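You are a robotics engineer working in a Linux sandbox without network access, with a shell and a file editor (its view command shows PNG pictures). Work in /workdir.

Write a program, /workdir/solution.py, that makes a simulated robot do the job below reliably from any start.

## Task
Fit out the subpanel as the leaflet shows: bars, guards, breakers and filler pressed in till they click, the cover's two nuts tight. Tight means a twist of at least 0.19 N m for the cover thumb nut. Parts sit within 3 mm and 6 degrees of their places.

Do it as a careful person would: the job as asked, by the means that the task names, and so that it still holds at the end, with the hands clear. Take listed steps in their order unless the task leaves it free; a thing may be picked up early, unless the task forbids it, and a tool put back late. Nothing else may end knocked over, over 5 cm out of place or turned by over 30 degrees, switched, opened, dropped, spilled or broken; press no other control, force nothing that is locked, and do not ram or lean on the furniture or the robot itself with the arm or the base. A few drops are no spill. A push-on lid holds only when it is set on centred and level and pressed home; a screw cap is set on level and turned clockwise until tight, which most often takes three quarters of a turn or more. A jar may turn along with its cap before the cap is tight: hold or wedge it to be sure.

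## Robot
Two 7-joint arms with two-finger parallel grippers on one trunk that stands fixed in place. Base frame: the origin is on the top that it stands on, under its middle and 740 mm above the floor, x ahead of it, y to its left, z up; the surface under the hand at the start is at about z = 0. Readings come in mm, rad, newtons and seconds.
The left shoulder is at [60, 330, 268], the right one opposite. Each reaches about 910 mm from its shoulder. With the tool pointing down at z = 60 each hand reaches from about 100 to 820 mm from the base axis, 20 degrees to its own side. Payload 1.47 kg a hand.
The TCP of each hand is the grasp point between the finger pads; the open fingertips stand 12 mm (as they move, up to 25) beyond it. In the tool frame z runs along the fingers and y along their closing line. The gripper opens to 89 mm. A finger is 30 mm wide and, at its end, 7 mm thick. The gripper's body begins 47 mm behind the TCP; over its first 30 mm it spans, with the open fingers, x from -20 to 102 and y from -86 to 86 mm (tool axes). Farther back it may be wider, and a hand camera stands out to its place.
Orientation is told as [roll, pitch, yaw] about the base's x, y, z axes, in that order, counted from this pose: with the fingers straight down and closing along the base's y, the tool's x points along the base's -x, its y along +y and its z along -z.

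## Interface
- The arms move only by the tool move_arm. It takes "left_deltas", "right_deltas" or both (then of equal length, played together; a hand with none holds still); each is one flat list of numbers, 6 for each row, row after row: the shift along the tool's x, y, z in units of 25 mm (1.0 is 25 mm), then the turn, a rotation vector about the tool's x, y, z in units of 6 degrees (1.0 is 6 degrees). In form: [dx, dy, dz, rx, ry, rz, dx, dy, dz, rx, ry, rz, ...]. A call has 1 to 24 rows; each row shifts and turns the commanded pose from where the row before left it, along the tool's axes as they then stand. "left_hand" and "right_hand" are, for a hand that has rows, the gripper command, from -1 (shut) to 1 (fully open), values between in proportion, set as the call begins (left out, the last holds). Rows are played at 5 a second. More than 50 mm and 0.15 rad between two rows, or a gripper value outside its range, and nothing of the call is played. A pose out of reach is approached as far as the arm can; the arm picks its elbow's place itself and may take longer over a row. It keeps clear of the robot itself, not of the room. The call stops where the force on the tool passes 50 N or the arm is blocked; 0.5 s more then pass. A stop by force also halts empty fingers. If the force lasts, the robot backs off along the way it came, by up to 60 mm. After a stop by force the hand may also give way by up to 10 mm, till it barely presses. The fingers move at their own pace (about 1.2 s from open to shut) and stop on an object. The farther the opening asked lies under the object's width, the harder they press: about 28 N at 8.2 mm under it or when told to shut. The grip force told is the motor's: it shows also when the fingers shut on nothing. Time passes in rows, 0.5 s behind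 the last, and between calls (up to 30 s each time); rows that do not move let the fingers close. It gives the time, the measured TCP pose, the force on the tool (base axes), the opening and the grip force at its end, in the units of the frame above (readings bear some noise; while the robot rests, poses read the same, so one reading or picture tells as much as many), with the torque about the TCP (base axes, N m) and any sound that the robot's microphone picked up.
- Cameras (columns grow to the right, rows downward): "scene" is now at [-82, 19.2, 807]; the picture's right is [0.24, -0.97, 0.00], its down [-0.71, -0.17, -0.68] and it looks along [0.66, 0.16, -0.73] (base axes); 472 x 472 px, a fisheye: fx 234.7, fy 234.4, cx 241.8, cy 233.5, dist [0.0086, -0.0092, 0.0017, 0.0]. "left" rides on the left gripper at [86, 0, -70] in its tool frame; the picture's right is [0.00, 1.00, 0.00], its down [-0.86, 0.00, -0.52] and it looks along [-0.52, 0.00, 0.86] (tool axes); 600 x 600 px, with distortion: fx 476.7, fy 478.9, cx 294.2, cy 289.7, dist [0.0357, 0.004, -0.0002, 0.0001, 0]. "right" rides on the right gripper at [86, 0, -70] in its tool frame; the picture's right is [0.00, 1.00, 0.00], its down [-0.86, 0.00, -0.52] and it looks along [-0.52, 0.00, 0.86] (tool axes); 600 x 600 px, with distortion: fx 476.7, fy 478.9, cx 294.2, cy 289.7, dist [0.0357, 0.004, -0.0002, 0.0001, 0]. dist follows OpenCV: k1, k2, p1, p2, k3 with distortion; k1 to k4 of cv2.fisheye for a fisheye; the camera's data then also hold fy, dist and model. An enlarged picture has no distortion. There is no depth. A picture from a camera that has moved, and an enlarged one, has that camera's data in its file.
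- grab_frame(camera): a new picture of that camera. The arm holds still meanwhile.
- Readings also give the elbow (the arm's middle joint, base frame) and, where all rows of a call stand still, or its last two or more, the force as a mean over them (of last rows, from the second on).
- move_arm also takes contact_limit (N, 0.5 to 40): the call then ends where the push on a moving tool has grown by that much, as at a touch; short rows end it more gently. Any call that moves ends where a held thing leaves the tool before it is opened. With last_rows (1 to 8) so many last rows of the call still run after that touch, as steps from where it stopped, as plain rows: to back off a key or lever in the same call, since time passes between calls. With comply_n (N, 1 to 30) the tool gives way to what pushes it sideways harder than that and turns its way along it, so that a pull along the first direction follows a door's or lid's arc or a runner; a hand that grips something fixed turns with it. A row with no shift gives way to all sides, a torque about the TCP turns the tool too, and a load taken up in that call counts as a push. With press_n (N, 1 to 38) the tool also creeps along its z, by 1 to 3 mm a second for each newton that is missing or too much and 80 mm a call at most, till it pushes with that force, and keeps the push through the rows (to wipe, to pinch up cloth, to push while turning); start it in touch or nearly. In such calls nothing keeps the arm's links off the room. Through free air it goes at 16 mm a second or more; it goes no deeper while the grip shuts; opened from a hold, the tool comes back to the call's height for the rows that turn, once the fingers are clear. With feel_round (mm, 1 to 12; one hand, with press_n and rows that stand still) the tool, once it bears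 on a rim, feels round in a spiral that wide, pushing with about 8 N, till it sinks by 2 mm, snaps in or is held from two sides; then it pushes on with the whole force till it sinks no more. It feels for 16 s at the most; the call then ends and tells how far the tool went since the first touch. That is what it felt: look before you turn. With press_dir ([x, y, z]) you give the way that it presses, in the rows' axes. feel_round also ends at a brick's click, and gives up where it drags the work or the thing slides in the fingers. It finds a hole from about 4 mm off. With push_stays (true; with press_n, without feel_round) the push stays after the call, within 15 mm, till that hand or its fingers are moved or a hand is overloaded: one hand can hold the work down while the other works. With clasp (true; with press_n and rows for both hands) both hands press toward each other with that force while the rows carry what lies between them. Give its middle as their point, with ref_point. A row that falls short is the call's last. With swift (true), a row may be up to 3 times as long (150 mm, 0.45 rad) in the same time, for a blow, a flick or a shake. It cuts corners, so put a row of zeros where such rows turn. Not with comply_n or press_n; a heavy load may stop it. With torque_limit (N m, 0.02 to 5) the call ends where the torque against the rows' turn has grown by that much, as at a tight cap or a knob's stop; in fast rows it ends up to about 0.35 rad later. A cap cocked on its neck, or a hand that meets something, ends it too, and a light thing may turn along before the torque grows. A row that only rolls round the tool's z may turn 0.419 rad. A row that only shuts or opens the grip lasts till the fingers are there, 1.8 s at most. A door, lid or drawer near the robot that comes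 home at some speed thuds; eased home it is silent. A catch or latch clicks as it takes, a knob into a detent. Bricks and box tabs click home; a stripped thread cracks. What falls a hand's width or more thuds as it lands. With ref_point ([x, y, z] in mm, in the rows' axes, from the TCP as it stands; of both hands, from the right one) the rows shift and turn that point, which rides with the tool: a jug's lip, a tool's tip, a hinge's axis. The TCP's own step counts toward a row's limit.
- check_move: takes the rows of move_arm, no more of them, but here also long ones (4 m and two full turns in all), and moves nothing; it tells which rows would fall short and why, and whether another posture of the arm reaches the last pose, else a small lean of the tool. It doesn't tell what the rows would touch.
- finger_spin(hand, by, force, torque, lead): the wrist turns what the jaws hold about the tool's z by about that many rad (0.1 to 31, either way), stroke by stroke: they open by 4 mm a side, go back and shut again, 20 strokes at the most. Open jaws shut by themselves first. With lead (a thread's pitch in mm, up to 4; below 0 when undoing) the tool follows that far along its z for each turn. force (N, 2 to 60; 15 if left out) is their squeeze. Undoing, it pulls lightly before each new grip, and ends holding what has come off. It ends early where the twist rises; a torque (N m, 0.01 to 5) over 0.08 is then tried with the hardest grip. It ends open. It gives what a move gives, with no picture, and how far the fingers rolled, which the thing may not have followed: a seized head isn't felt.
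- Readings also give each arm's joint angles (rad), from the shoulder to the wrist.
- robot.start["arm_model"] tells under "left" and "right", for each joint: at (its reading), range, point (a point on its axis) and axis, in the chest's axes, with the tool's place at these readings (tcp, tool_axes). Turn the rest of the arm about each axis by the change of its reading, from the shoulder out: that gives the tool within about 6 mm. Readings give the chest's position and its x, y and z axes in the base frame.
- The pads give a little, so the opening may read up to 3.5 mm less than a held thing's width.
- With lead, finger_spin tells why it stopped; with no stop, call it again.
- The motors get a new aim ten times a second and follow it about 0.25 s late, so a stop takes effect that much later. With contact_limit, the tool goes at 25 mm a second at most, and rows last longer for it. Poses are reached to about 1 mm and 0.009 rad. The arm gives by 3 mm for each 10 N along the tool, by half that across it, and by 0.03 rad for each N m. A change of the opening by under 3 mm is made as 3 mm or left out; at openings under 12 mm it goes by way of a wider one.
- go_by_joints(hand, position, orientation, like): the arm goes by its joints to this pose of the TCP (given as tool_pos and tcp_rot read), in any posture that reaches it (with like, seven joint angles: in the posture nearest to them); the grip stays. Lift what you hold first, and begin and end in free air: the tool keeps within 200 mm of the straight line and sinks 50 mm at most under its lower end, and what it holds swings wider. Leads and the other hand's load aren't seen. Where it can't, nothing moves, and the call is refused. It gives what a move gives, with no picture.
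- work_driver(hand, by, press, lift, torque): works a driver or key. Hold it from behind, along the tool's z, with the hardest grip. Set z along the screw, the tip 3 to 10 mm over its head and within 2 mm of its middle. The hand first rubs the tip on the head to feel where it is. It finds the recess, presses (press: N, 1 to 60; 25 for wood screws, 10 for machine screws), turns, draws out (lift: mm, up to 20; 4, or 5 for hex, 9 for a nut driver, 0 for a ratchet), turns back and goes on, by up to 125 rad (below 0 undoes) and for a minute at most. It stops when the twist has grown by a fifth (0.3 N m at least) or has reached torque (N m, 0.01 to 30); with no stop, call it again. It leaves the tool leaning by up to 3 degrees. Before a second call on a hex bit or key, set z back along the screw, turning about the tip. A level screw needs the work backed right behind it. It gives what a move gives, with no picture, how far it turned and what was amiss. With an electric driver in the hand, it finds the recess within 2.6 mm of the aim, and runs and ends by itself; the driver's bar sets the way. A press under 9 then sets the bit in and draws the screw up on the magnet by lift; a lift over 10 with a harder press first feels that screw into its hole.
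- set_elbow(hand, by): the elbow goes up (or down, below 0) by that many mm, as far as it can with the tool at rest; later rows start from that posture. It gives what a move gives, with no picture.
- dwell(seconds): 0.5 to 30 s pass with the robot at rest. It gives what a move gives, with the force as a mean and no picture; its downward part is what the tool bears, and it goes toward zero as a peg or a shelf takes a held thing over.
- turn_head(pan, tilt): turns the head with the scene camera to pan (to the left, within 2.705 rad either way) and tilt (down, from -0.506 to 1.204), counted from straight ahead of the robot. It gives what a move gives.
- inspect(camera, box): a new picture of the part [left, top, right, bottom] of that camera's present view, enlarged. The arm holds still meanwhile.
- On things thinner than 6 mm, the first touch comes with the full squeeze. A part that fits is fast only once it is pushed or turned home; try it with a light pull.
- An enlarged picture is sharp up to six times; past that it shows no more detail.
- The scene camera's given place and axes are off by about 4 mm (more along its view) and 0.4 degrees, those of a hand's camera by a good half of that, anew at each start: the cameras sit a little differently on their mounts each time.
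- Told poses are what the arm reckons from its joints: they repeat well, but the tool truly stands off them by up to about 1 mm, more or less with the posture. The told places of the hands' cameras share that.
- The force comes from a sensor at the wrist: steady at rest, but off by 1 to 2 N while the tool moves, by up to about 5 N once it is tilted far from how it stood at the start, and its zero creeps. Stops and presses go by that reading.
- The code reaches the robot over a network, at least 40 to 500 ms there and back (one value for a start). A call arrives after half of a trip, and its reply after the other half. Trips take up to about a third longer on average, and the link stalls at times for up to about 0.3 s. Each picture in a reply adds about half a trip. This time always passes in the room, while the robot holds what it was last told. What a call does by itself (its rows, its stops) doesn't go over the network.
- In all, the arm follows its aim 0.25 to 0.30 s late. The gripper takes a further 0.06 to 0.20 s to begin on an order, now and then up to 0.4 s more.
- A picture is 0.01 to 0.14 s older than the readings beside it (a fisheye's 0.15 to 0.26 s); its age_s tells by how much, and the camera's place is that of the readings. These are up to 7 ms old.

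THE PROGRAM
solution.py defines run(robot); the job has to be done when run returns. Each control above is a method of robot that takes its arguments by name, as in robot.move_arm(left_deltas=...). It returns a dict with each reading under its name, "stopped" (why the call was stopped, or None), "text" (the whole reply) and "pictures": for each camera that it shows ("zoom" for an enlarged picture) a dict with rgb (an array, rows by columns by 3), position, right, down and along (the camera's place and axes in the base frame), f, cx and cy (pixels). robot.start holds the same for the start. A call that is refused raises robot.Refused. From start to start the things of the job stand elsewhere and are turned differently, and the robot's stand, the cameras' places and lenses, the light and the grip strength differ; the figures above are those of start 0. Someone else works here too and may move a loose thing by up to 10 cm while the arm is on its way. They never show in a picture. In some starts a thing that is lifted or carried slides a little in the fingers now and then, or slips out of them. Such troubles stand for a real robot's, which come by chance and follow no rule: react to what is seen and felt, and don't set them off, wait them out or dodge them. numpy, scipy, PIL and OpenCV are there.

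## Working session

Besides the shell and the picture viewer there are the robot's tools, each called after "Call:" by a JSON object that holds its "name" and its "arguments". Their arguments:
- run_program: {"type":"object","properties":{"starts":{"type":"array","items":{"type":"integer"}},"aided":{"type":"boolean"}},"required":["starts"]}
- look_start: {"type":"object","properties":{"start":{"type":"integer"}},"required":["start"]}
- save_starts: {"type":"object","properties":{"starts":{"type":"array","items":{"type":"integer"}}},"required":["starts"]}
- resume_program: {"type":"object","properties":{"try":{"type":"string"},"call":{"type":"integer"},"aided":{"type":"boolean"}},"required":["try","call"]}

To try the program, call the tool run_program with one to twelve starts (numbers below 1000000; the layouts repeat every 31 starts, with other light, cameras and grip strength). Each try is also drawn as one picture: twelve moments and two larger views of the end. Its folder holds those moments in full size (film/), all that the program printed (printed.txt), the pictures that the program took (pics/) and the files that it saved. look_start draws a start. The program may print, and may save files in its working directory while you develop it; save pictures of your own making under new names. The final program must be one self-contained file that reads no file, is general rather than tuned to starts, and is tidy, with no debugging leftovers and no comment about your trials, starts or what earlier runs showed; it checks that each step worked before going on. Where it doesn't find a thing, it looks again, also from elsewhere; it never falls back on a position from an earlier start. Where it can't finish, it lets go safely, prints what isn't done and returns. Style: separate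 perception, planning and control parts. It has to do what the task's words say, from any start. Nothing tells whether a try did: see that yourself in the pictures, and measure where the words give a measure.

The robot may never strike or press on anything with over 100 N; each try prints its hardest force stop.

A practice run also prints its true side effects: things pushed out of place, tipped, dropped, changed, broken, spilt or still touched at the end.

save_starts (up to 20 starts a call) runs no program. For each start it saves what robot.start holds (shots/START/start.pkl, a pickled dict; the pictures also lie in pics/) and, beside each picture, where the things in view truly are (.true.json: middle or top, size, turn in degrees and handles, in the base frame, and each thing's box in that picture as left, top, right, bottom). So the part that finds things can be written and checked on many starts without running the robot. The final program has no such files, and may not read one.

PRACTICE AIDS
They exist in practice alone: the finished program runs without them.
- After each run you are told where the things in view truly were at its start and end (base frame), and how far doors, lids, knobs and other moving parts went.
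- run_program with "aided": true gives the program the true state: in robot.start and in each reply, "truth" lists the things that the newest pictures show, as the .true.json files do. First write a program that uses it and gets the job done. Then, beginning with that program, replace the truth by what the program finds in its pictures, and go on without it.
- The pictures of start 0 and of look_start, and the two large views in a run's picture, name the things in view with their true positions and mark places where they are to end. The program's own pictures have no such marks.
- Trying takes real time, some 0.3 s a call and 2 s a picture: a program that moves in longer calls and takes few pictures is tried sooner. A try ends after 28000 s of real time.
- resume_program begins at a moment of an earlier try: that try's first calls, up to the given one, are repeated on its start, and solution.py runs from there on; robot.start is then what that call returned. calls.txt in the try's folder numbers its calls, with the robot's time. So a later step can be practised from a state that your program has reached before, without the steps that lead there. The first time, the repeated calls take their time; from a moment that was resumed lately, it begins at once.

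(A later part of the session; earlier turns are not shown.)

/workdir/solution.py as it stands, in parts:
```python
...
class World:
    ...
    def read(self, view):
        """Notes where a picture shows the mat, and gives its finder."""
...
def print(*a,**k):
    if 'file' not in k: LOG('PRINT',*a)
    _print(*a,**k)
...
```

```bash
cd /workdir; export OMP_NUM_THREADS=1 OPENBLAS_NUM_THREADS=1; cat dev/build.py dev/hook.py; cat src/j_job.py src/i_handling.py
```

```text
"""build.py [final | dev [state.pkl] [extra.py]]"""
import sys,glob,zlib,base64,ast
s=''.join(open(f).read() for f in sorted(glob.glob('/workdir/src/*.py')))
if sys.argv[1]!='final':
    s+=open('/workdir/dev/hook.py').read()
    for a in sys.argv[2:]:
        s+='\nRESUME=%r\n'%base64.b64encode(zlib.compress(open(a,'rb').read())).decode() if a.endswith('.pkl') else open(a).read()
ast.parse(s); open('/workdir/solution.py','w').write(s)

# ---------------- development hooks (never in the final file)
import pickle,time,base64,zlib,os
np.set_printoptions(precision=2,suppress=True,linewidth=200)
_log=open('log.txt','w'); _G=dict(n=0,clock=0,truth={},t0=time.time(),job=None)
def LOG(*a): print(f"[{_G['n']} {_G['clock']:.0f}s {time.time()-_G['t0']:.0f}]",*a,file=_log,flush=True)
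def SAY(*a): LOG(*a); _print(*a)
_print=print
def print(*a,**k):
    if 'file' not in k: LOG('PRINT',*a)
    _print(*a,**k)
def six(T): return np.append(T[:3,3],rotvec(T)/DEG)
class Spy:
    def __init__(s,r): s._r=r; s.start=r.start; s.Refused=r.Refused
    def __getattr__(s,name):
        f=getattr(s._r,name)
        def g(**k):
            _G['n']+=1
            if time.time()-_G['t0']>LIMIT: raise TimeUp()
            t0=time.time()
            try: rep=f(**k)
            except s._r.Refused as e: LOG('  REFUSED',name,str(e)[:150],{a:np.array(v) for a,v in k.items() if a in('position','like')},[a.joints for a in _G['job'].body.arms.values() if a.side==k.get('hand')]); raise
            e=_G.setdefault('T',{}).setdefault(name,[0,0]); e[0]+=1; e[1]+=time.time()-t0
            _G['clock']=rep.get('clock',_G['clock'])
            t=rep.get('truth')
            if t:
                _G['truth']=t['things'] if isinstance(t,dict) else t
                _G.setdefault('all',{}).update({(o['name'],tuple(o['centre'])):o for o in _G['truth']})
            side=k.get('hand') or ('left' if 'left_deltas' in k else 'right')
            if name=='check_move':
                if 'every row' not in rep['text'] and 'another posture' not in rep['text']: LOG('  check',rep['text'][:200].replace('\n',' '))
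            elif name!='inspect':
                extra={a:v for a,v in rep.items() if not a.startswith(('left_','right_','chest','head','stop')) and 'joints allow' not in a and a not in('text','pictures','truth','clock','arm_model') and v is not None}
                opts={a:v for a,v in k.items() if not a.endswith('deltas') and a not in('hand','position','orientation','like','press_dir')}
                if opts or extra or rep['stopped'] or norm(np.array(rep[side+'_ft_force']))>6:
                    LOG('  ',name,side[0],{a:round(v,2) if isinstance(v,float) else v for a,v in opts.items()},'p',np.array(rep[side+'_tool_pos']),'F',np.array(rep[side+'_ft_force']),'M',np.array(rep[side+'_torque']),'w',rep[side+'_width'],extra or '',(rep['stopped'] or '')[:90])
            return rep
        return g
def draw_match(tag,match):
    views=list({id(t[0]):t[0] for t in match.terms}.values())
    for j,v in enumerate(views):
        im=cv2.resize((255*(v.rgb/255.)**0.65).astype('uint8'),None,fx=1.5,fy=1.5,interpolation=cv2.INTER_CUBIC)
        for (view,sh,place),e,fit in zip(match.terms,match.edges,getattr(match,'fits',[])):
            if view is not v: continue
            T=place(match.x); i=e.index
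            a=(v.pixels(apply(T,sh.middle[i]-0.4*sh.half[i]))+.5)*1.5-.5; b=(v.pixels(apply(T,sh.middle[i]+0.4*sh.half[i]))+.5)*1.5-.5
            for p,q,f in zip(a,b,fit): cv2.line(im,tuple((p*16).astype(int)),tuple((q*16).astype(int)),(0,255,255) if f>0.4 else (255,60,200),1,cv2.LINE_AA,4)
        cv2.imwrite(f"o{_G['n']:04d}_{tag}{j or ''}.jpg",im[...,::-1],[1,80])
def keep(tag,view,**k):
    pickle.dump(dict(png=cv2.imencode('.png',view.rgb)[1],f=view.f,centre=view.centre,told=view.told,pose=view.pose,camera=view.camera,
        things=[(t.kind.name,t.pose,t.loose) for t in _G['job'].world.things],width=_G['job'].body.arms[view.camera].width,truth=_G['truth'],**k),open(f"k{_G['n']:04d}_{tag}.pkl",'wb'))
def wrapf(name,after,owner=None):
    f=getattr(owner,name) if owner else globals()[name]
    def g(*a,**k):
        r=f(*a,**k); after(r,*a,**k); return r
    if owner: setattr(owner,name,g)
    else: globals()[name]=g
def _hand(r,view,kind,held,reach):
    LOG(' in hand',kind.name,six(shift(z=-15)@r[0]@inverse(held)@shift(z=15)),'sup %.2f seen %.0f'%(r[1].support,r[1].seen),r[1].doubt[:3]); draw_match('hand',r[1]); keep('hand',view,kind=kind.name,held=held)
wrapf('fit_in_hand',_hand)
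def _box(r,view,things,about): LOG(' box fit',r[1].x*[1,1,1,1e3,1e3,1e3],'sup %.2f seen %.0f'%(r[1].support,r[1].seen)); draw_match('box',r[1])
wrapf('fit_box',_box)
def _cal(r,views,things): LOG(' calib',r[2].x*[1,1,1e3,1,1,1,1e3,1e3,1e3],'sup %.2f'%r[2].support,len(views),r[2].doubt[:6]); draw_match('cal',r[2])
wrapf('calibrate',_cal)
def _near(r,view,things,about,spread,reach):
    if things[0].kind is not BOX:
        kind=things[0].kind; LOG(' pregrasp',kind.name,r[1].x*[1,1,1,1/DEG,1/DEG,1/DEG],'sup %.2f seen %.0f'%(r[1].support,r[1].seen)); 
        if _G.get('pre')!=_G['n']: _G['pre']=_G['n']; draw_match('pre',r[1]); keep('pre',view,kind=kind.name,T=things[0].pose)
wrapf('fit_near',_near)
def _id(r,finder,at,kinds,*a,**k):
    LOG(' identify',r and '%.2f %s rest %d'%(r[0],r[1].kind.name,r[1].kind.rest_of(r[1].pose)),finder.view.ground(at,10)[:2]); keep('id',finder.view,at=at,mat=finder.mat,found=r and (r[0],r[1].kind.name,r[1].pose))
wrapf('identify',_id,Finder)
def _rv(r,s,point): LOG(' reviewed',point,[(t.kind.name,t.kind.rest_of(t.pose),t.middle) for t in s.world.things if t.loose and norm(t.middle-point)<200],[(o['name'],o['centre'],o['tilt']) for o in _G['truth'] if norm(np.array(o['centre'])-point)<200])
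wrapf('review',_rv,Scout)
def _loc(r,s,arm,thing,seat): LOG(' located',thing.kind.name,'%.1f'%r)
wrapf('locate',_loc,Scout)
def _cf(r,s,arm,thing):
    if r is None: LOG(' REPLAN',thing.kind.name)
wrapf('confirm',_cf,Scout)
def _lean(T): return math.degrees(math.atan2(T[2,0],-T[2,2]))
_pick=Handler.pick
def pick(s):
    thing,m=s.thing,s.move
    LOG('MOVE',thing.kind.name,m.side,'from',thing.middle,'r%d'%thing.kind.rest_of(thing.pose),'final' if m.final else 'rest %d'%thing.kind.rest_of(m.goal),'lean %.0f>%.0f w %.0f/%.0f'%(_lean(thing.pose@m.grip.tool),_lean(m.goal@m.grip.tool),m.grip.width,m.opening),'to',m.goal[:3,3]); return _pick(s)
Handler.pick=pick
_touch=Arm.touch
def touch(s,goal,step,force):
    r=_touch(s,goal,step,force); LOG(' TOUCH',r,(s.tool-goal)[:3,3],s.clicked); return r
Arm.touch=touch
wrapf('shortfall',lambda r,s:r and LOG(' SHORT',r),Handler)
_arr=Arm._check_arrival
def arr(s,goal,*a):
    e=s.tool[:3,3]-goal[:3,3]; _G.setdefault('E',[]).append((_G['n'],*e,*rotvec(pose(rotation=s.tool[:3,:3]@goal[:3,:3].T))/DEG))
    if norm(e)>2: LOG('  MISS',e,'F',s.force,s.text[:300].replace('\n',' | ') if norm(e)>6 else '')
    return _arr(s,goal,*a)
Arm._check_arrival=arr
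KINDS={k.name:k for k in PARTS+[BOX,COVER,LEAFLET,COLUMN,MAST]}
def state(job,robot):
    w=job.world
    return dict(things=[(t.kind.name,t.pose,t.loose,t in w.fitted) for t in w.things],maps=[np.packbits(m) for m in(w.clear,w.strange,w.table)],mats=w.mats,todo=len(job.todo),refused=job.planner.refused,
        arms={k:(a.mount,a.calibrated,a.aim) for k,a in job.body.arms.items()},start={k:v for k,v in robot.start.items() if k in('arm_model','chest position')},n=_G['n'])
def restore(job,d):
    w=job.world; w.things[:]=[Thing(KINDS[n],T,l) for n,T,l,_ in d['things']]; w.fitted=[t for t,e in zip(w.things,d['things']) if e[3]]; w.box=[t for t in w.things if t.kind is BOX][0]
    w.clear,w.strange,w.table=[np.unpackbits(m).reshape(w.clear.shape)>0 for m in d['maps']]; w.mats=d['mats']; job.todo=job.todo[len(job.todo)-d['todo']:]; job.planner.refused=d['refused']
    if hasattr(job,'body'):
        for k,a in job.body.arms.items(): a.mount,a.calibrated,aim=d['arms'][k]; a.aim=aim if norm(aim[:3,3]-a.tool[:3,3])<3 else a.tool
_adv=Job.advance
def advance(s,step,*a):
    LOG('STEP',step.name); pickle.dump(state(s,_G['robot']),open(f"s{_G['n']:04d}.pkl",'wb')); return _adv(s,step,*a)
Job.advance=advance
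RESUME=None
import traceback
class TimeUp(BaseException): pass
def work(s):
    _G['failed']=[]
    while s.todo and len(_G['failed'])<2:
        try: s.do(s.todo[0])
        except Exception as e:
            print('FAILED',s.todo[0].name,repr(e)[:200]); LOG(traceback.format_exc()); _G['failed'].append(s.todo[0].name)
            if s.body.load: return
        s.todo.pop(0)
Job.work=work
LIMIT=6200
def run(robot):
    d=RESUME and pickle.loads(zlib.decompress(base64.b64decode(RESUME)))
    robot=_G['robot']=Spy(robot)
    if d: robot.start={**robot.start,**d['start']}; _G['n']=d['n']
    job=_G['job']=Job(robot)
    try:
        if d: restore(job,d)
        else: job.prepare(); LOG('FOUND',Counter(t.kind.name for t in job.world.things if t.loose))
        job.work()
    except Setback as e: print('Stopped:',e)
    except TimeUp: print('TIME UP')
    finally:
        if job.world.box: pickle.dump(state(job,robot),open('end.pkl','wb'))
        global LIMIT; LIMIT+=200
        try: job.leave()
        except TimeUp: pass
        np.save('E.npy',np.array(_G.get('E',[]))); LOG('END',{k:(v[0],round(v[1]/v[0],1)) for k,v in _G.get('T',{}).items()},'cpu %.0f'%time.process_time()); _print('left',len(job.todo),'failed',_G.get('failed'),'calls',_G['n'],'clock',_G['clock'],'real %.0f'%(time.time()-_G['t0']))

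# =============================================================================
# The job: fetch each part, turn it upright where need be, and fit it
# =============================================================================


class Job:
    def __init__(self, robot):
        feet = [Thing(COLUMN, shift(*model["point"][0][:2]), False) for model in map(robot.start["arm_model"].get, ("left", "right"))]
        self.world = World(feet + [Thing(MAST, shift(), False)])
        self.planner = Planner(robot.start, self.world)
        self.body = Body(robot, self.planner)
        self.scout = Scout(self.body)
        self.todo = leaflet_steps()

    def prepare(self):
        self.scout.survey()
        self.scout.calibrate("left")
        wanted = Counter(step.kind for step in self.todo)
        self.scout.explore(lambda: all(len(self.world.of_kind(kind)) >= count for kind, count in wanted.items()))

    def work(self):
        while self.todo:
            self.do(self.todo[0])
            self.todo.pop(0)

    def leave(self):
        for arm in self.body.arms.values():
            try:
                self.body.park(arm)
            except Setback as setback:
                print(f"The {arm.side} arm stays where it is: {setback}")
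        for step in self.todo:
            print(f"Not done: {step.name}")

    def do(self, step):
        """Works at one step till its part is fast."""
        doubt, setbacks, fitted = None, 0, len(self.world.fitted)
        self.planner.refused.clear()
        for _ in range(30):
            try:
                spot, doubt = doubt, None
                if spot is not None:
                    self.scout.review(spot)
                if setbacks == 4:  # the right part may yet lie elsewhere
                    self.scout.explore(lambda: False)
                self.advance(step)
            except Setback as setback:
                print(f"{step.name}: {setback}")
                doubt, setbacks = setback.where, setbacks + (5 if isinstance(setback, Lost) else 1)
            if len(self.world.fitted) > fitted:
                return
            if setbacks > 9:
                break
        raise Setback(f"giving up on the {step.name}")

    def advance(self, step):
        """Makes one move with the step's part."""
        self.scout.search(step.kind)
        thing, move = self.choose(step)
        self.scout.calibrate(move.side)
        handler = Handler(self.scout, thing, move)
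        try:
            if handler.pick():
                handler.fit(step) if move.final else handler.set_down(move.goal)
        except Setback as setback:
            thing.troubles += 1
            if isinstance(setback, Obstacle):
                self.planner.refused.append((move.side, (move.goal if self.body.load else thing.pose) @ move.grip.tool))
            where = handler.arm.tool[:3, 3]
            if self.body.load and not handler.put_back():
                raise Setback("the part slipped out of the fingers", where) from setback
            raise

    def choose(self, step):
        """The best planned move whose poses the robot can take, and the part that it moves."""
        def bother(thing):
            return thing.troubles // 2, self.world.on_mat(thing), step.kind.rest_of(thing.pose) > 0, norm(thing.middle - self.world.box.middle)
        things = sorted(self.world.of_kind(step.kind), key=bother)
        for thing, move in self.planner.choices(things, step):
            arm = self.body.use(move.side)
            beyond = [T @ move.grip.tool for T in (thing.pose, move.goal) if not arm.can_take(T @ move.grip.tool)]
            if not beyond:
                return thing, move
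            self.planner.refused += [(move.side, tool) for tool in beyond]
        self.planner.refused.clear()
        raise Setback("there is no way to take the part", things[0].middle)


def run(robot):
    job = Job(robot)
    try:
        job.prepare()
        job.work()
    except Setback as setback:
        print(f"Stopped: {setback}")
    finally:
        job.leave()

# =============================================================================
# Handling: taking a part, setting it down, and fitting it
# =============================================================================


FORCES = (12, 22, 31, 39, 46)  # the steps by which a push grows till a part clicks
TIGHT = 0.26  # the twist for a nut, in N m: well over the 0.19 asked


class Handler:
    """Carries out one planned move of one thing."""

    def __init__(self, scout, thing, move):
        self.scout, self.body, self.world = scout, scout.body, scout.world
        self.thing, self.kind, self.move = thing, thing.kind, move
        self.arm = self.body.use(move.side)

    def pick(self):
        """Takes the thing; or leaves it and says no, if it lies otherwise than the plan supposed."""
        arm, thing, grip, opening = self.arm, self.thing, self.move.grip, self.move.opening
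        self.body.travel(arm, thing.pose @ grip.tool, opening)
        tips = apply(thing.pose @ grip.tool, gripper_points(opening)[0])
        height = apply(thing.pose, self.kind.shape.corners)[:, 2].max() + 10 - tips[:, 2].min()
        arm.sink(raised(thing.pose @ grip.tool, height))
        seen = self.scout.confirm(arm, thing)
        if seen is None:
            return False
        arm.line(raised(seen @ grip.tool, height))
        arm.sink(seen @ grip.tool)
        arm.grip(max(0, grip.width - 12))
        if not self.holds():
            arm.grip(opening)
            arm.rise(height)
            self.body.planner.refused.append((arm.side, seen @ grip.tool))
            raise Setback("the fingers didn't shut on the part", thing.middle)
        self.world.things.remove(thing)
        self.body.load = Thing(self.kind, inverse(grip.tool))
        return True

    def holds(self):
        return -4.5 < self.arm.width - self.move.grip.width < 2.5

    def hover(self, goal):
        """Brings the load just over all that is near its goal, and sees how it sits in the fingers.

        Gives the picture, the height, and how far the load has slid: infinite if it can't be made out.
        """
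        arm, load = self.arm, self.body.load
        tool = goal @ inverse(load.pose)
        height = max(12, 6 - Relief(self.world).over(apply(tool, swept(load)), 6).min())
        if norm(arm.aim[:2, 3] - tool[:2, 3]) > 15 or norm(rotvec(inverse(arm.aim) @ tool)) > 0.4:
            self.body.travel(arm, tool)
        arm.sink(raised(tool, height))
        if not self.holds():
            raise Setback("the part has left the fingers", arm.tool[:3, 3])
        view = self.scout.view(arm)
        for reach in (6, 15):
            held, match = fit_in_hand(view, self.kind, load.pose, reach)
            if match.support > 0.4:
                slide, load.pose = norm(apply(held - load.pose, self.kind.shape.corners)).max(), held
                return view, height, slide
        return view, height, math.inf

    def let_go(self, opening, T):
        self.thing, self.body.load = Thing(self.kind, T), None
        self.world.things.append(self.thing)
        self.arm.grip(opening)

    def set_down(self, goal):
        arm = self.arm
        seen = self.hover(goal)[2] < math.inf
        tool = goal @ inverse(self.body.load.pose)
        if seen:
            arm.sink(raised(tool, 6))
        arm.touch(raised(tool, -3), 1.5, 3)
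        self.let_go(self.move.opening, goal)
        arm.rise(15, step=5)

    def put_back(self):
        """After a setback: gets the hand empty, with its load on the mat. Tells whether it was still held."""
        arm, planner, grip = self.arm, self.body.planner, self.move.grip
        goal = self.thing.pose if self.world.on_mat(self.thing) else None
        for _ in range(5):
            arm.grip(max(0, grip.width - 12))
            if not self.holds():
                self.body.load = None
                return False
            if goal is not None:
                with contextlib.suppress(Setback):
                    self.set_down(goal)
                if not self.body.load:
                    return True
                planner.refused.append((arm.side, goal @ grip.tool))
            rest = self.kind.grounded(self.move.goal)
            goal = next(planner.places(arm.side, self.kind, rest, grip, self.move.opening, arm.tool[:3, 3], Relief(self.world)), None)
        with contextlib.suppress(Setback):
            arm.touch(raised(arm.aim, -arm.aim[2, 3]), 5, 4)
        self.let_go(self.move.opening, arm.tool @ self.body.load.pose)
        return True

    def fit(self, step):
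        """Sets the load on its seat and makes it fast there."""
        arm, kind = self.arm, self.kind
        aside = pose(1.5 * step.aside * self.world.box.pose[:3, 0])
        for miss in ((0, 0), (0, 0), (1.2, 0), (-1.2, 0), (0, 1.2), (0, -1.2)):
            seat, height = self.line_up()
            tool, short = shift(*miss) @ seat @ inverse(self.body.load.pose), self.shortfall()
            arm.settle(aside @ raised(tool, height))
            arm.clicked = False
            arm.touch(raised(tool, short or -3), 3, 10 if kind in BREAKERS + [FILLER] else 4)
            if arm.tool[2, 3] - tool[2, 3] < short + (10 if kind is NUT else 4.5):
                self.make_fast(seat, short)
            if not self.body.load:
                break
            arm.rise(tool[2, 3] + height - arm.aim[2, 3], step=8)
        if self.thing.loose:
            raise Setback("the part doesn't go home")

    def line_up(self):
        """Brings the load over its seat. Gives the seat's pose as this arm sees it, and the height."""
        world, goal = self.world, self.move.goal
        view, height, slide = self.hover(goal)
        if slide > 6:
            view, height, slide = self.hover(goal)
        if slide == math.inf:
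            raise Setback("the part can't be made out between the fingers")
        return fit_box(view, [world.box] + world.fitted, goal[:3, 3])[0] @ goal, height

    def shortfall(self):
        """How far over its seat a breaker has to be let go, where the fingers have no room beside its neighbours."""
        points = apply(self.move.goal @ inverse(self.body.load.pose), gripper_points(self.move.grip.width)[0])
        points = points + np.arange(4, 40)[:, None, None] * Z
        clash = [thing.kind.shape.holds(apply(inverse(thing.pose), points), 0.5).any(1) for thing in self.world.fitted if thing.kind in BREAKERS]
        return 6 + np.nonzero(clash)[1].max() if self.kind in BREAKERS and np.any(clash) else 0

    def make_fast(self, seat, short):
        """Presses or screws the load home. A part that doesn't click is kept in the fingers where they can press it."""
        arm, kind = self.arm, self.kind
        if kind is NUT:
            self.screw_down(seat)
        elif kind is COVER:
            self.release()
            self.note(self.scout.locate(arm, self.thing, seat) < 6)
        elif short or kind in BARS or kind is GUARD:  # bars and guards would slide in the fingers under the whole push
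            if not short:
                arm.press(FORCES[:1])
            self.release(short)
            if self.thing.loose:
                self.press_on_top(seat)
        else:
            arm.press(FORCES)
            if arm.clicked:
                self.release()

    def note(self, home):
        if home and self.thing.loose:
            self.thing.loose, self.thing.pose = False, self.move.goal
            self.world.fitted.append(self.thing)

    def release(self, short=0):
        self.let_go(self.move.grip.width + 6, self.move.goal)
        self.note(self.arm.clicked)
        self.arm.rise(22 + short, step=8)

    def press_on_top(self, seat):
        arm, corners = self.arm, self.kind.shape.corners
        spot = corners[corners[:, 2] > self.kind.shape.high[2] - 0.1].mean(0)
        top = hanging(apply(seat, spot + fingertip(0) * Z), heading(arm.aim[:, 0]))
        arm.grip(0)
        arm.line(raised(top, max(6, arm.aim[2, 3] - top[2, 3])))
        arm.touch(raised(top, -3), 2, 4)
        arm.press(FORCES)
        self.note(arm.clicked)
        arm.rise(15, step=8)
        if self.thing.loose:
            self.scout.locate(arm, self.thing, seat)

    def screw_down(self, seat):
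        arm, width = self.arm, self.move.grip.width
        self.let_go(width + 8, self.move.goal)
        arm.settle(hanging(apply(seat, (0, 0, 9.5 + fingertip(width))), heading(arm.aim[:, 0])))
        for _ in range(6):
            arm.spin(31, force=15, torque=TIGHT, lead=1.0)
            if arm.stopped:
                break
        tight = "torque asked for" in arm.stopped
        arm.rise(22, step=8)
        self.note(self.scout.locate(arm, self.thing, seat) < 2.5 and tight)
```

```bash
cd /workdir; cat src/h_scout.py src/g_control.py
```

```text
# =============================================================================
# Looking: where to point the cameras, and when
# =============================================================================


@functools.cache
def finger_shape(width):
    return Shape(fingers(width) + hand(width)[:2], piece=100.0)


class Lost(Setback):
    """A part is found nowhere."""


class Scout:
    def __init__(self, body):
        self.body, self.planner, self.world = body, body.planner, body.planner.world

    def view(self, arm, *box):
        """A picture, with all that is known to hide things in it."""
        view, load = arm.picture(*box), self.body.load
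        view.blockers = [(finger_shape(round(arm.width)), view.tool)] + [(t.kind.shape, t.pose) for t in self.world.things if not t.loose]
        if load:
            view.blockers.append((load.kind.shape, view.tool @ load.pose))
        return view

    def closer(self, arm, view, point, reach=80.0):
        """An enlarged picture of what lies within reach of a point."""
        half = np.clip(reach * view.f / apply(inverse(view.pose), point)[2], 50, 295)
        middle = np.clip(view.project(point), half + 2, 598 - half)
        return self.view(arm, (*(middle - half), *(middle + half)))

    def aim(self, point, distance, sides=None, choose=lambda tools: tools, **options):
        """Points a hand's camera at a spot, and gives that arm."""
        for side in sides or self.planner.nearest_sides(point):
            for tool in choose(self.planner.viewpoints(side, point, distance, self.body.arms[side].joints, **options))[:3]:
                try:
                    arm = self.body.use(side)
                    self.body.travel(arm, tool, WIDEST)
                    if arm.aim[2, 3] > tool[2, 3] + 1:
                        arm.line(tool)
                    return arm
                except Setback:
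                    continue
        raise Setback("no camera gets a view of the place")

    def sweep(self):
        """Finders for pictures from high over the whole table."""
        finders = []
        for side, headings in (("right", (35, -10)), ("left", (-75, -25, 25, 65, 105))):
            arm = self.body.use(side)
            for angle in np.multiply(headings, DEG):
                tool = hanging((0, 0, 0), angle, 0.5434)
                eye = apply(flat(*self.planner.arms[side].base, angle), (400, 0, 540))
                try:
                    self.body.travel(arm, pose(eye - (tool @ CAMERA)[:3, 3]) @ tool)
                    finders.append(self.world.read(self.view(arm)))
                except Setback:
                    continue
        return finders

    def survey(self):
        """Finds the box, the leaflet and the cover, and notes where else something stands."""
        for arm in self.body.arms.values():
            with contextlib.suppress(Setback):
                arm.rise(max(0, 420 - arm.aim[2, 3]))
        world, finders = self.world, self.sweep()
        world.box = world.find_large(BOX, finders)
        if not world.box:
            raise Setback("the subpanel isn't in sight")
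        leaflet = world.find_large(LEAFLET, finders, world.box.pose @ shift(y=300))
        for reach in (25, 5) if leaflet else ():  # in one picture alone, its print passes for its edge
            leaflet.pose = fit_on_table([finder.view for finder in finders], LEAFLET, leaflet.pose, reach)[0]
        world.find_large(COVER, finders)
        for finder in finders:
            world.update(finder)

    def calibrate(self, side):
        """Measures how a hand's camera sits on its mount, by the box as seen from several sides."""
        arm, world, views = self.body.arms[side], self.world, []
        if arm.calibrated:
            return

        def most_different(tools):
            return sorted(tools, key=lambda tool: -min((norm(rotvec(inverse(view.tool) @ tool)) for view in views), default=0))
        for tilt in (0.0, 0.5, 0.2, 0.55):
            try:
                self.aim(apply(world.box.pose, (0, 0, 30)), 340, [side], most_different, tilts=(tilt,))
                views.append(self.view(arm))
            except Setback:
                continue
        if len(views) < 2:
            raise Setback("the box can't be seen from enough sides")
        change, mount, match = calibrate(views, [world.box] + world.fitted)
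        if match.support < 0.2:
            raise Setback("the box doesn't look as expected")
        if not any(other.calibrated for other in self.body.arms.values()):
            world.box.pose = change @ world.box.pose
        arm.mount, arm.calibrated = mount, True

    def look(self, point, distance=330.0, doubted=()):
        """Brings what is known round a spot up to date, finding the doubted things anew; gives the arm and its picture."""
        sides = [side for side in self.planner.nearest_sides(point) if self.planner.viewpoints(side, point, distance, np.zeros(7))]
        if not sides:
            raise Setback("no camera gets a view of the place")
        self.calibrate(sides[0])
        arm = self.aim(point, distance, sides)
        view = self.view(arm)
        self.world.things[:] = [thing for thing in self.world.things if thing not in doubted]
        self.world.update(self.world.read(view), functools.partial(self.closer, arm, view))
        return arm, view

    def explore(self, enough):
        """Looks where parts may lie, till enough() is true."""
        visited = []
        while not enough() and len(visited) < 16:
            spot = self.world.unexplored(visited)
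            if spot is None:
                break
            visited.append(spot)
            try:
                self.look(spot, 380)
            except Setback:
                continue
        return enough()

    def search(self, kind):
        """Looks for a part that isn't where it was: first nearby, then over the whole table again."""
        if not self.explore(lambda: self.world.of_kind(kind)):
            self.world.forget(self.world.box.middle, math.inf)
            for finder in self.sweep():
                self.world.update(finder)
            if not self.explore(lambda: self.world.of_kind(kind)):
                raise Lost("the part isn't in sight")

    def review(self, point):
        """A new look round a spot where something went amiss, and a close one at each part there."""
        world, point = self.world, np.append(point[:2], 10)
        covers = [thing for thing in world.of_kind(COVER) if norm(thing.middle - point) < 120]
        world.forget(point, 140)
        arm, view = self.look(point, 480 if covers else 330, covers)
        for thing in [t for t in world.things if t.loose and t.kind in PARTS and norm(t.middle - point) < 70 and world.on_mat(t)]:
            kind = thing.kind
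            finder = world.enlarged(self.closer(arm, view, thing.middle, kind.radius + 20), thing)
            found = finder.identify(finder.view.project(thing.middle), PARTS, [(kind, kind.rest_of(thing.pose))])
            merit, seen = finder.rate(kind, thing.pose)
            if found and found[0] > merit + 0.02:
                merit, seen = found
            thing.kind, thing.pose = seen.kind, seen.pose
            if merit < 0.1:
                world.things.remove(thing)

    def confirm(self, arm, thing):
        """From just over a thing: its pose as this arm sees it, or None if it lies so differently that a new plan is due."""
        kind, view = thing.kind, self.view(arm)
        if view.blocked(apply(thing.pose, kind.shape.middle)).mean() > 0.75:
            return thing.pose
        merit, change = fit_lying(view, kind, thing.pose, 6)
        if merit < 0.55:
            merit, change = max((merit + 0.05, change), fit_lying(view, kind, thing.pose, 20), key=first)
        flipped = False
        for flip in kind.flips:
            other, more = fit_lying(view, kind, change @ thing.pose @ flip, 3)
            if other > merit + 0.015:
                merit, change, flipped, thing.pose = other, more @ change, True, thing.pose @ flip
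        if merit < 0.42:
            if not self.world.on_mat(thing):
                self.world.things.remove(thing)
            raise Setback("the part has moved", thing.middle)
        seen, moved = change @ thing.pose, norm(apply(change @ thing.pose - thing.pose, kind.shape.corners)).max()
        thing.pose = flat(*(seen[:2, 3] - thing.pose[:2, 3]), 0) @ pose(thing.pose[:3, 3], (flat(0, 0, rotvec(change)[2]) @ thing.pose)[:3, :3])
        thing.kind = Finder(view, self.world.mats[arm.side]).best_sort(kind, seen, 6)
        return None if flipped or moved > 12 or thing.kind is not kind else seen

    def locate(self, arm, thing, seat):
        """How far a thing that was let go stands off its seat; its pose is brought up to date."""
        kind = thing.kind
        spread = (0.4, 0.4, 3, 0.003, 0.003, 1e-4) if kind is NUT else (2, 2, 3, 3 / kind.radius, 3 / kind.radius, 2 / kind.radius)
        change, match = fit_near(self.view(arm), [Thing(kind, seat)], apply(seat, kind.middle), spread, 8)
        if match.support < 0.3:
            return math.inf
        thing.pose = change @ thing.pose
        return norm(apply(change @ seat - seat, kind.shape.corners)).max()

# =============================================================================
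# Control: the arms' moves, grips and pictures
# =============================================================================


GIVE, SKEW = 0.55, 0.35  # how far the arm gives, in mm for each newton, and what share of that it goes astray


class Setback(Exception):
    """Something went otherwise than planned; where is the spot that needs a new look, if any."""

    def __init__(self, reason, where=None):
        super().__init__(reason)
        self.where = where


class Obstacle(Setback):
    """The arm or the tool met something on its way."""


class Arm:
    def __init__(self, robot, side):
        self.robot, self.side = robot, side
        self.mount, self.calibrated = np.eye(4), False
        self.base = np.array(robot.start["arm_model"][side]["point"][0][:2])
        self.clicked, self.tare = False, np.zeros(3)
        self._note(robot.start)
        self.aim = self.tool  # the commanded pose, from which the rows of a move count

    def _note(self, reply):
        def reading(name):
            return reply[f"{self.side}_{name}"]
        self.tool = tool_pose(reading("tool_pos"), reading("tcp_rot"))
        self.joints, self.width = np.array(reading("joint angles")), reading("width")
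        self.force, self.torque = np.array(reading("ft_force")), np.array(reading("torque"))
        self.stopped, self.text = reply["stopped"] or "", reply["text"]
        self.clicked |= "snap" in str(reply.get("heard"))

    def _call(self, control, **arguments):
        try:
            self._note(getattr(self.robot, control)(**arguments))
        except self.robot.Refused as refusal:
            self.stopped = ""
            raise Setback(f"the robot refused a move: {refusal}") from None

    def _play(self, rows, width=None, **options):
        if width is not None:
            options[f"{self.side}_hand"] = float(np.clip(2 * width / WIDEST - 1, -1, 1))
        options = {name: value for name, value in options.items() if value is not None}
        self._call("move_arm", **{f"{self.side}_deltas": np.ravel(rows).tolist()}, **options)

    def _rows(self, goal, step, swing=0.1):
        """Rows that lead straight to a pose."""
        change = inverse(self.aim) @ goal
        twist = rotvec(change)
        count = max(1, math.ceil(max(norm(change[:3, 3]) / step, norm(twist) / swing)))
        return [[*Rotation.from_rotvec(-twist * k / count).apply(change[:3, 3] / count / 25), *(twist / count / (6 * DEG))]
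                for k in range(count)]

    def _check_arrival(self, goal, push=0.0):
        miss = norm(self.tool[:3, 3] - goal[:3, 3]) - GIVE * push
        self.aim = goal if miss < 3 and not self.stopped else self.tool
        if self.stopped:
            raise (Setback if "left the tool" in self.stopped else Obstacle)(self.stopped, self.tool[:3, 3])
        if miss > 8:
            raise Obstacle(f"a move fell short by {miss:.0f} mm")

    def _verdict(self, goal):
        try:
            return self.robot.check_move(**{f"{self.side}_deltas": np.ravel(self._rows(goal, 100, 0.5)).tolist()})["text"]
        except self.robot.Refused:
            return ""

    def can_reach(self, goal):
        """Whether the robot would go straight to this pose."""
        return "every row is in reach" in self._verdict(goal)

    def can_take(self, goal):
        """Whether the robot has any posture for this pose."""
        return "no clear posture" not in self._verdict(goal)

    def line(self, goal, step=25.0, touch=None):
        """Goes straight to a pose. With touch, it stops where it meets so many newtons, and tells whether it did."""
        rows, before = self._rows(goal, step), self.force
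        for k in range(0, len(rows), 24):
            self._play(rows[k:k + 24], contact_limit=touch)
            if self.stopped:
                break
        if touch and "as much as was asked" in self.stopped:
            way = unit(goal[:3, 3] - self.aim[:3, 3])
            self.aim = pose(self.aim[:3, 3] + way * (way @ (self.tool[:3, 3] - self.aim[:3, 3])), goal[:3, :3])
            return True
        self._check_arrival(goal, norm(self.force - before) if touch else 0)
        return False

    def rise(self, by, **options):
        return self.line(raised(self.aim, by), **options)

    def sink(self, goal):
        """Sinks through what should be free air."""
        if self.line(goal, 5, 8):
            self.rise(30)
            raise Obstacle("something is in the way", goal[:3, 3])

    def swing(self, goal, joints):
        """Goes by the joints to a pose, in the posture nearest to these angles."""
        self._call("go_by_joints", hand=self.side, position=goal[:3, 3].tolist(), orientation=tool_angles(goal), like=joints.tolist())
        self._check_arrival(goal)

    def grip(self, width):
        self._play([[0] * 6], width)

    def settle(self, goal):
        """Goes to a pose, and makes up for what the readings show it to be off sideways."""
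        self.line(goal)
        for _ in range(2):
            miss = (goal - self.tool)[:2, 3]
            if norm(miss) > 0.3:
                self.line(shift(*miss) @ self.aim)

    def press(self, forces):
        """Leans on what the tool touches with each of these forces in turn, straight down, till it clicks."""
        outward = np.append(unit(self.tool[:2, 3] - self.base), 0)
        give = GIVE * (np.eye(3) + SKEW * (np.outer(outward, Z) + np.outer(Z, outward)))
        for force in forces:
            if not self.clicked:
                goal = pose(-give @ (force * Z - self.force + self.tare)) @ self.aim
                self._play(self._rows(goal, 3))
                self.aim = self.tool if self.stopped else goal
        relaxed = pose(self.tool[:3, 3], self.aim[:3, :3])
        self._play(self._rows(relaxed, 10))
        self.aim = self.tool if self.stopped else relaxed

    def touch(self, goal, step, force):
        """Goes slowly toward a pose till it meets something; tells whether it did."""
        self.tare = self.force
        return self.line(goal, step, force)

    def spin(self, by, **options):
        self._call("finger_spin", hand=self.side, by=by, **options)
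        self.aim = self.tool

    def picture(self, box=(5, 5, 595, 595)):
        reply = self.robot.inspect(camera=self.side, box=[int(value) for value in box])
        self.clicked |= "snap" in str(reply.get("heard"))
        return View(reply["pictures"]["zoom"], self.side, self.mount)


class Body:
    """Both arms, moved one at a time along planned routes."""

    def __init__(self, robot, planner):
        self.planner, self.arms = planner, {side: Arm(robot, side) for side in planner.arms}
        self.load = None  # a thing in the working hand, with its pose in the tool's frame

    def parking(self, side):
        base = self.planner.arms[side].base
        return hanging((base[0], base[1] + math.copysign(500, base[1]), 380), math.copysign(math.pi / 2, base[1]))

    def park(self, arm):
        if norm(arm.tool[:3, 3] - self.parking(arm.side)[:3, 3]) > 30:
            self.planner.refused[:] = [entry for entry in self.planner.refused if entry[1][2, 3] < 370]
            self.travel(arm, self.parking(arm.side))

    def use(self, side):
        """This arm, with the other out of its way."""
        for arm in self.arms.values():
            if arm.side != side:
                self.park(arm)
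        return self.arms[side]

    def swing(self, arm, goal, joints, cuts=4):
        """Goes by the joints to a pose; where the robot finds no way there, in shorter stages."""
        try:
            arm.swing(goal, joints)
        except Setback as setback:
            if "no way" not in str(setback) or not cuts:
                raise
            via = halfway(arm.joints, joints)
            self.swing(arm, self.planner.arms[arm.side].forward(via)[0][0], via, cuts - 1)
            self.swing(arm, goal, joints, cuts - 1)

    def travel(self, arm, goal, width=None, may_rise=True):
        """Brings the tool to a free place straight over a pose that it can reach from there, with the fingers at this opening."""
        route = self.planner.route(arm.side, arm.aim, arm.joints, goal, width or arm.width, self.load, may_rise)
        if route and route.lift[2, 3] > arm.aim[2, 3] + 1:
            try:
                arm.line(route.lift)
            except Setback:
                if arm.stopped:
                    raise
                return self.travel(arm, goal, width, False)
        try:
            if route is None:
                raise Setback("there is no route")
            if width and abs(width - arm.width) > 3:
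                arm.grip(width)
            for waypoint in route.waypoints:
                self.swing(arm, *waypoint)
            if arm.aim[2, 3] > goal[2, 3] + 1 and not arm.can_reach(goal):
                raise Setback("a pose is out of reach")
        except Setback as setback:
            if setback.where is None:
                self.planner.refused.append((arm.side, goal))
            raise
```

```bash
cd /workdir; export OMP_NUM_THREADS=1 OPENBLAS_NUM_THREADS=1; cp /tmp/exp12.py dev/exp12_full.py; python3 dev/build.py dev /tmp/exp12.py; python3 -c "import ast;ast.parse(open('solution.py').read());print('ok')"; wc solution.py; df -h /workdir | tail -1; du -sh runs
```

```text
ok
  2361  14341 123810 solution.py
/dev/vda        252G  5.2G   76G   7% /
3.4G	runs
```

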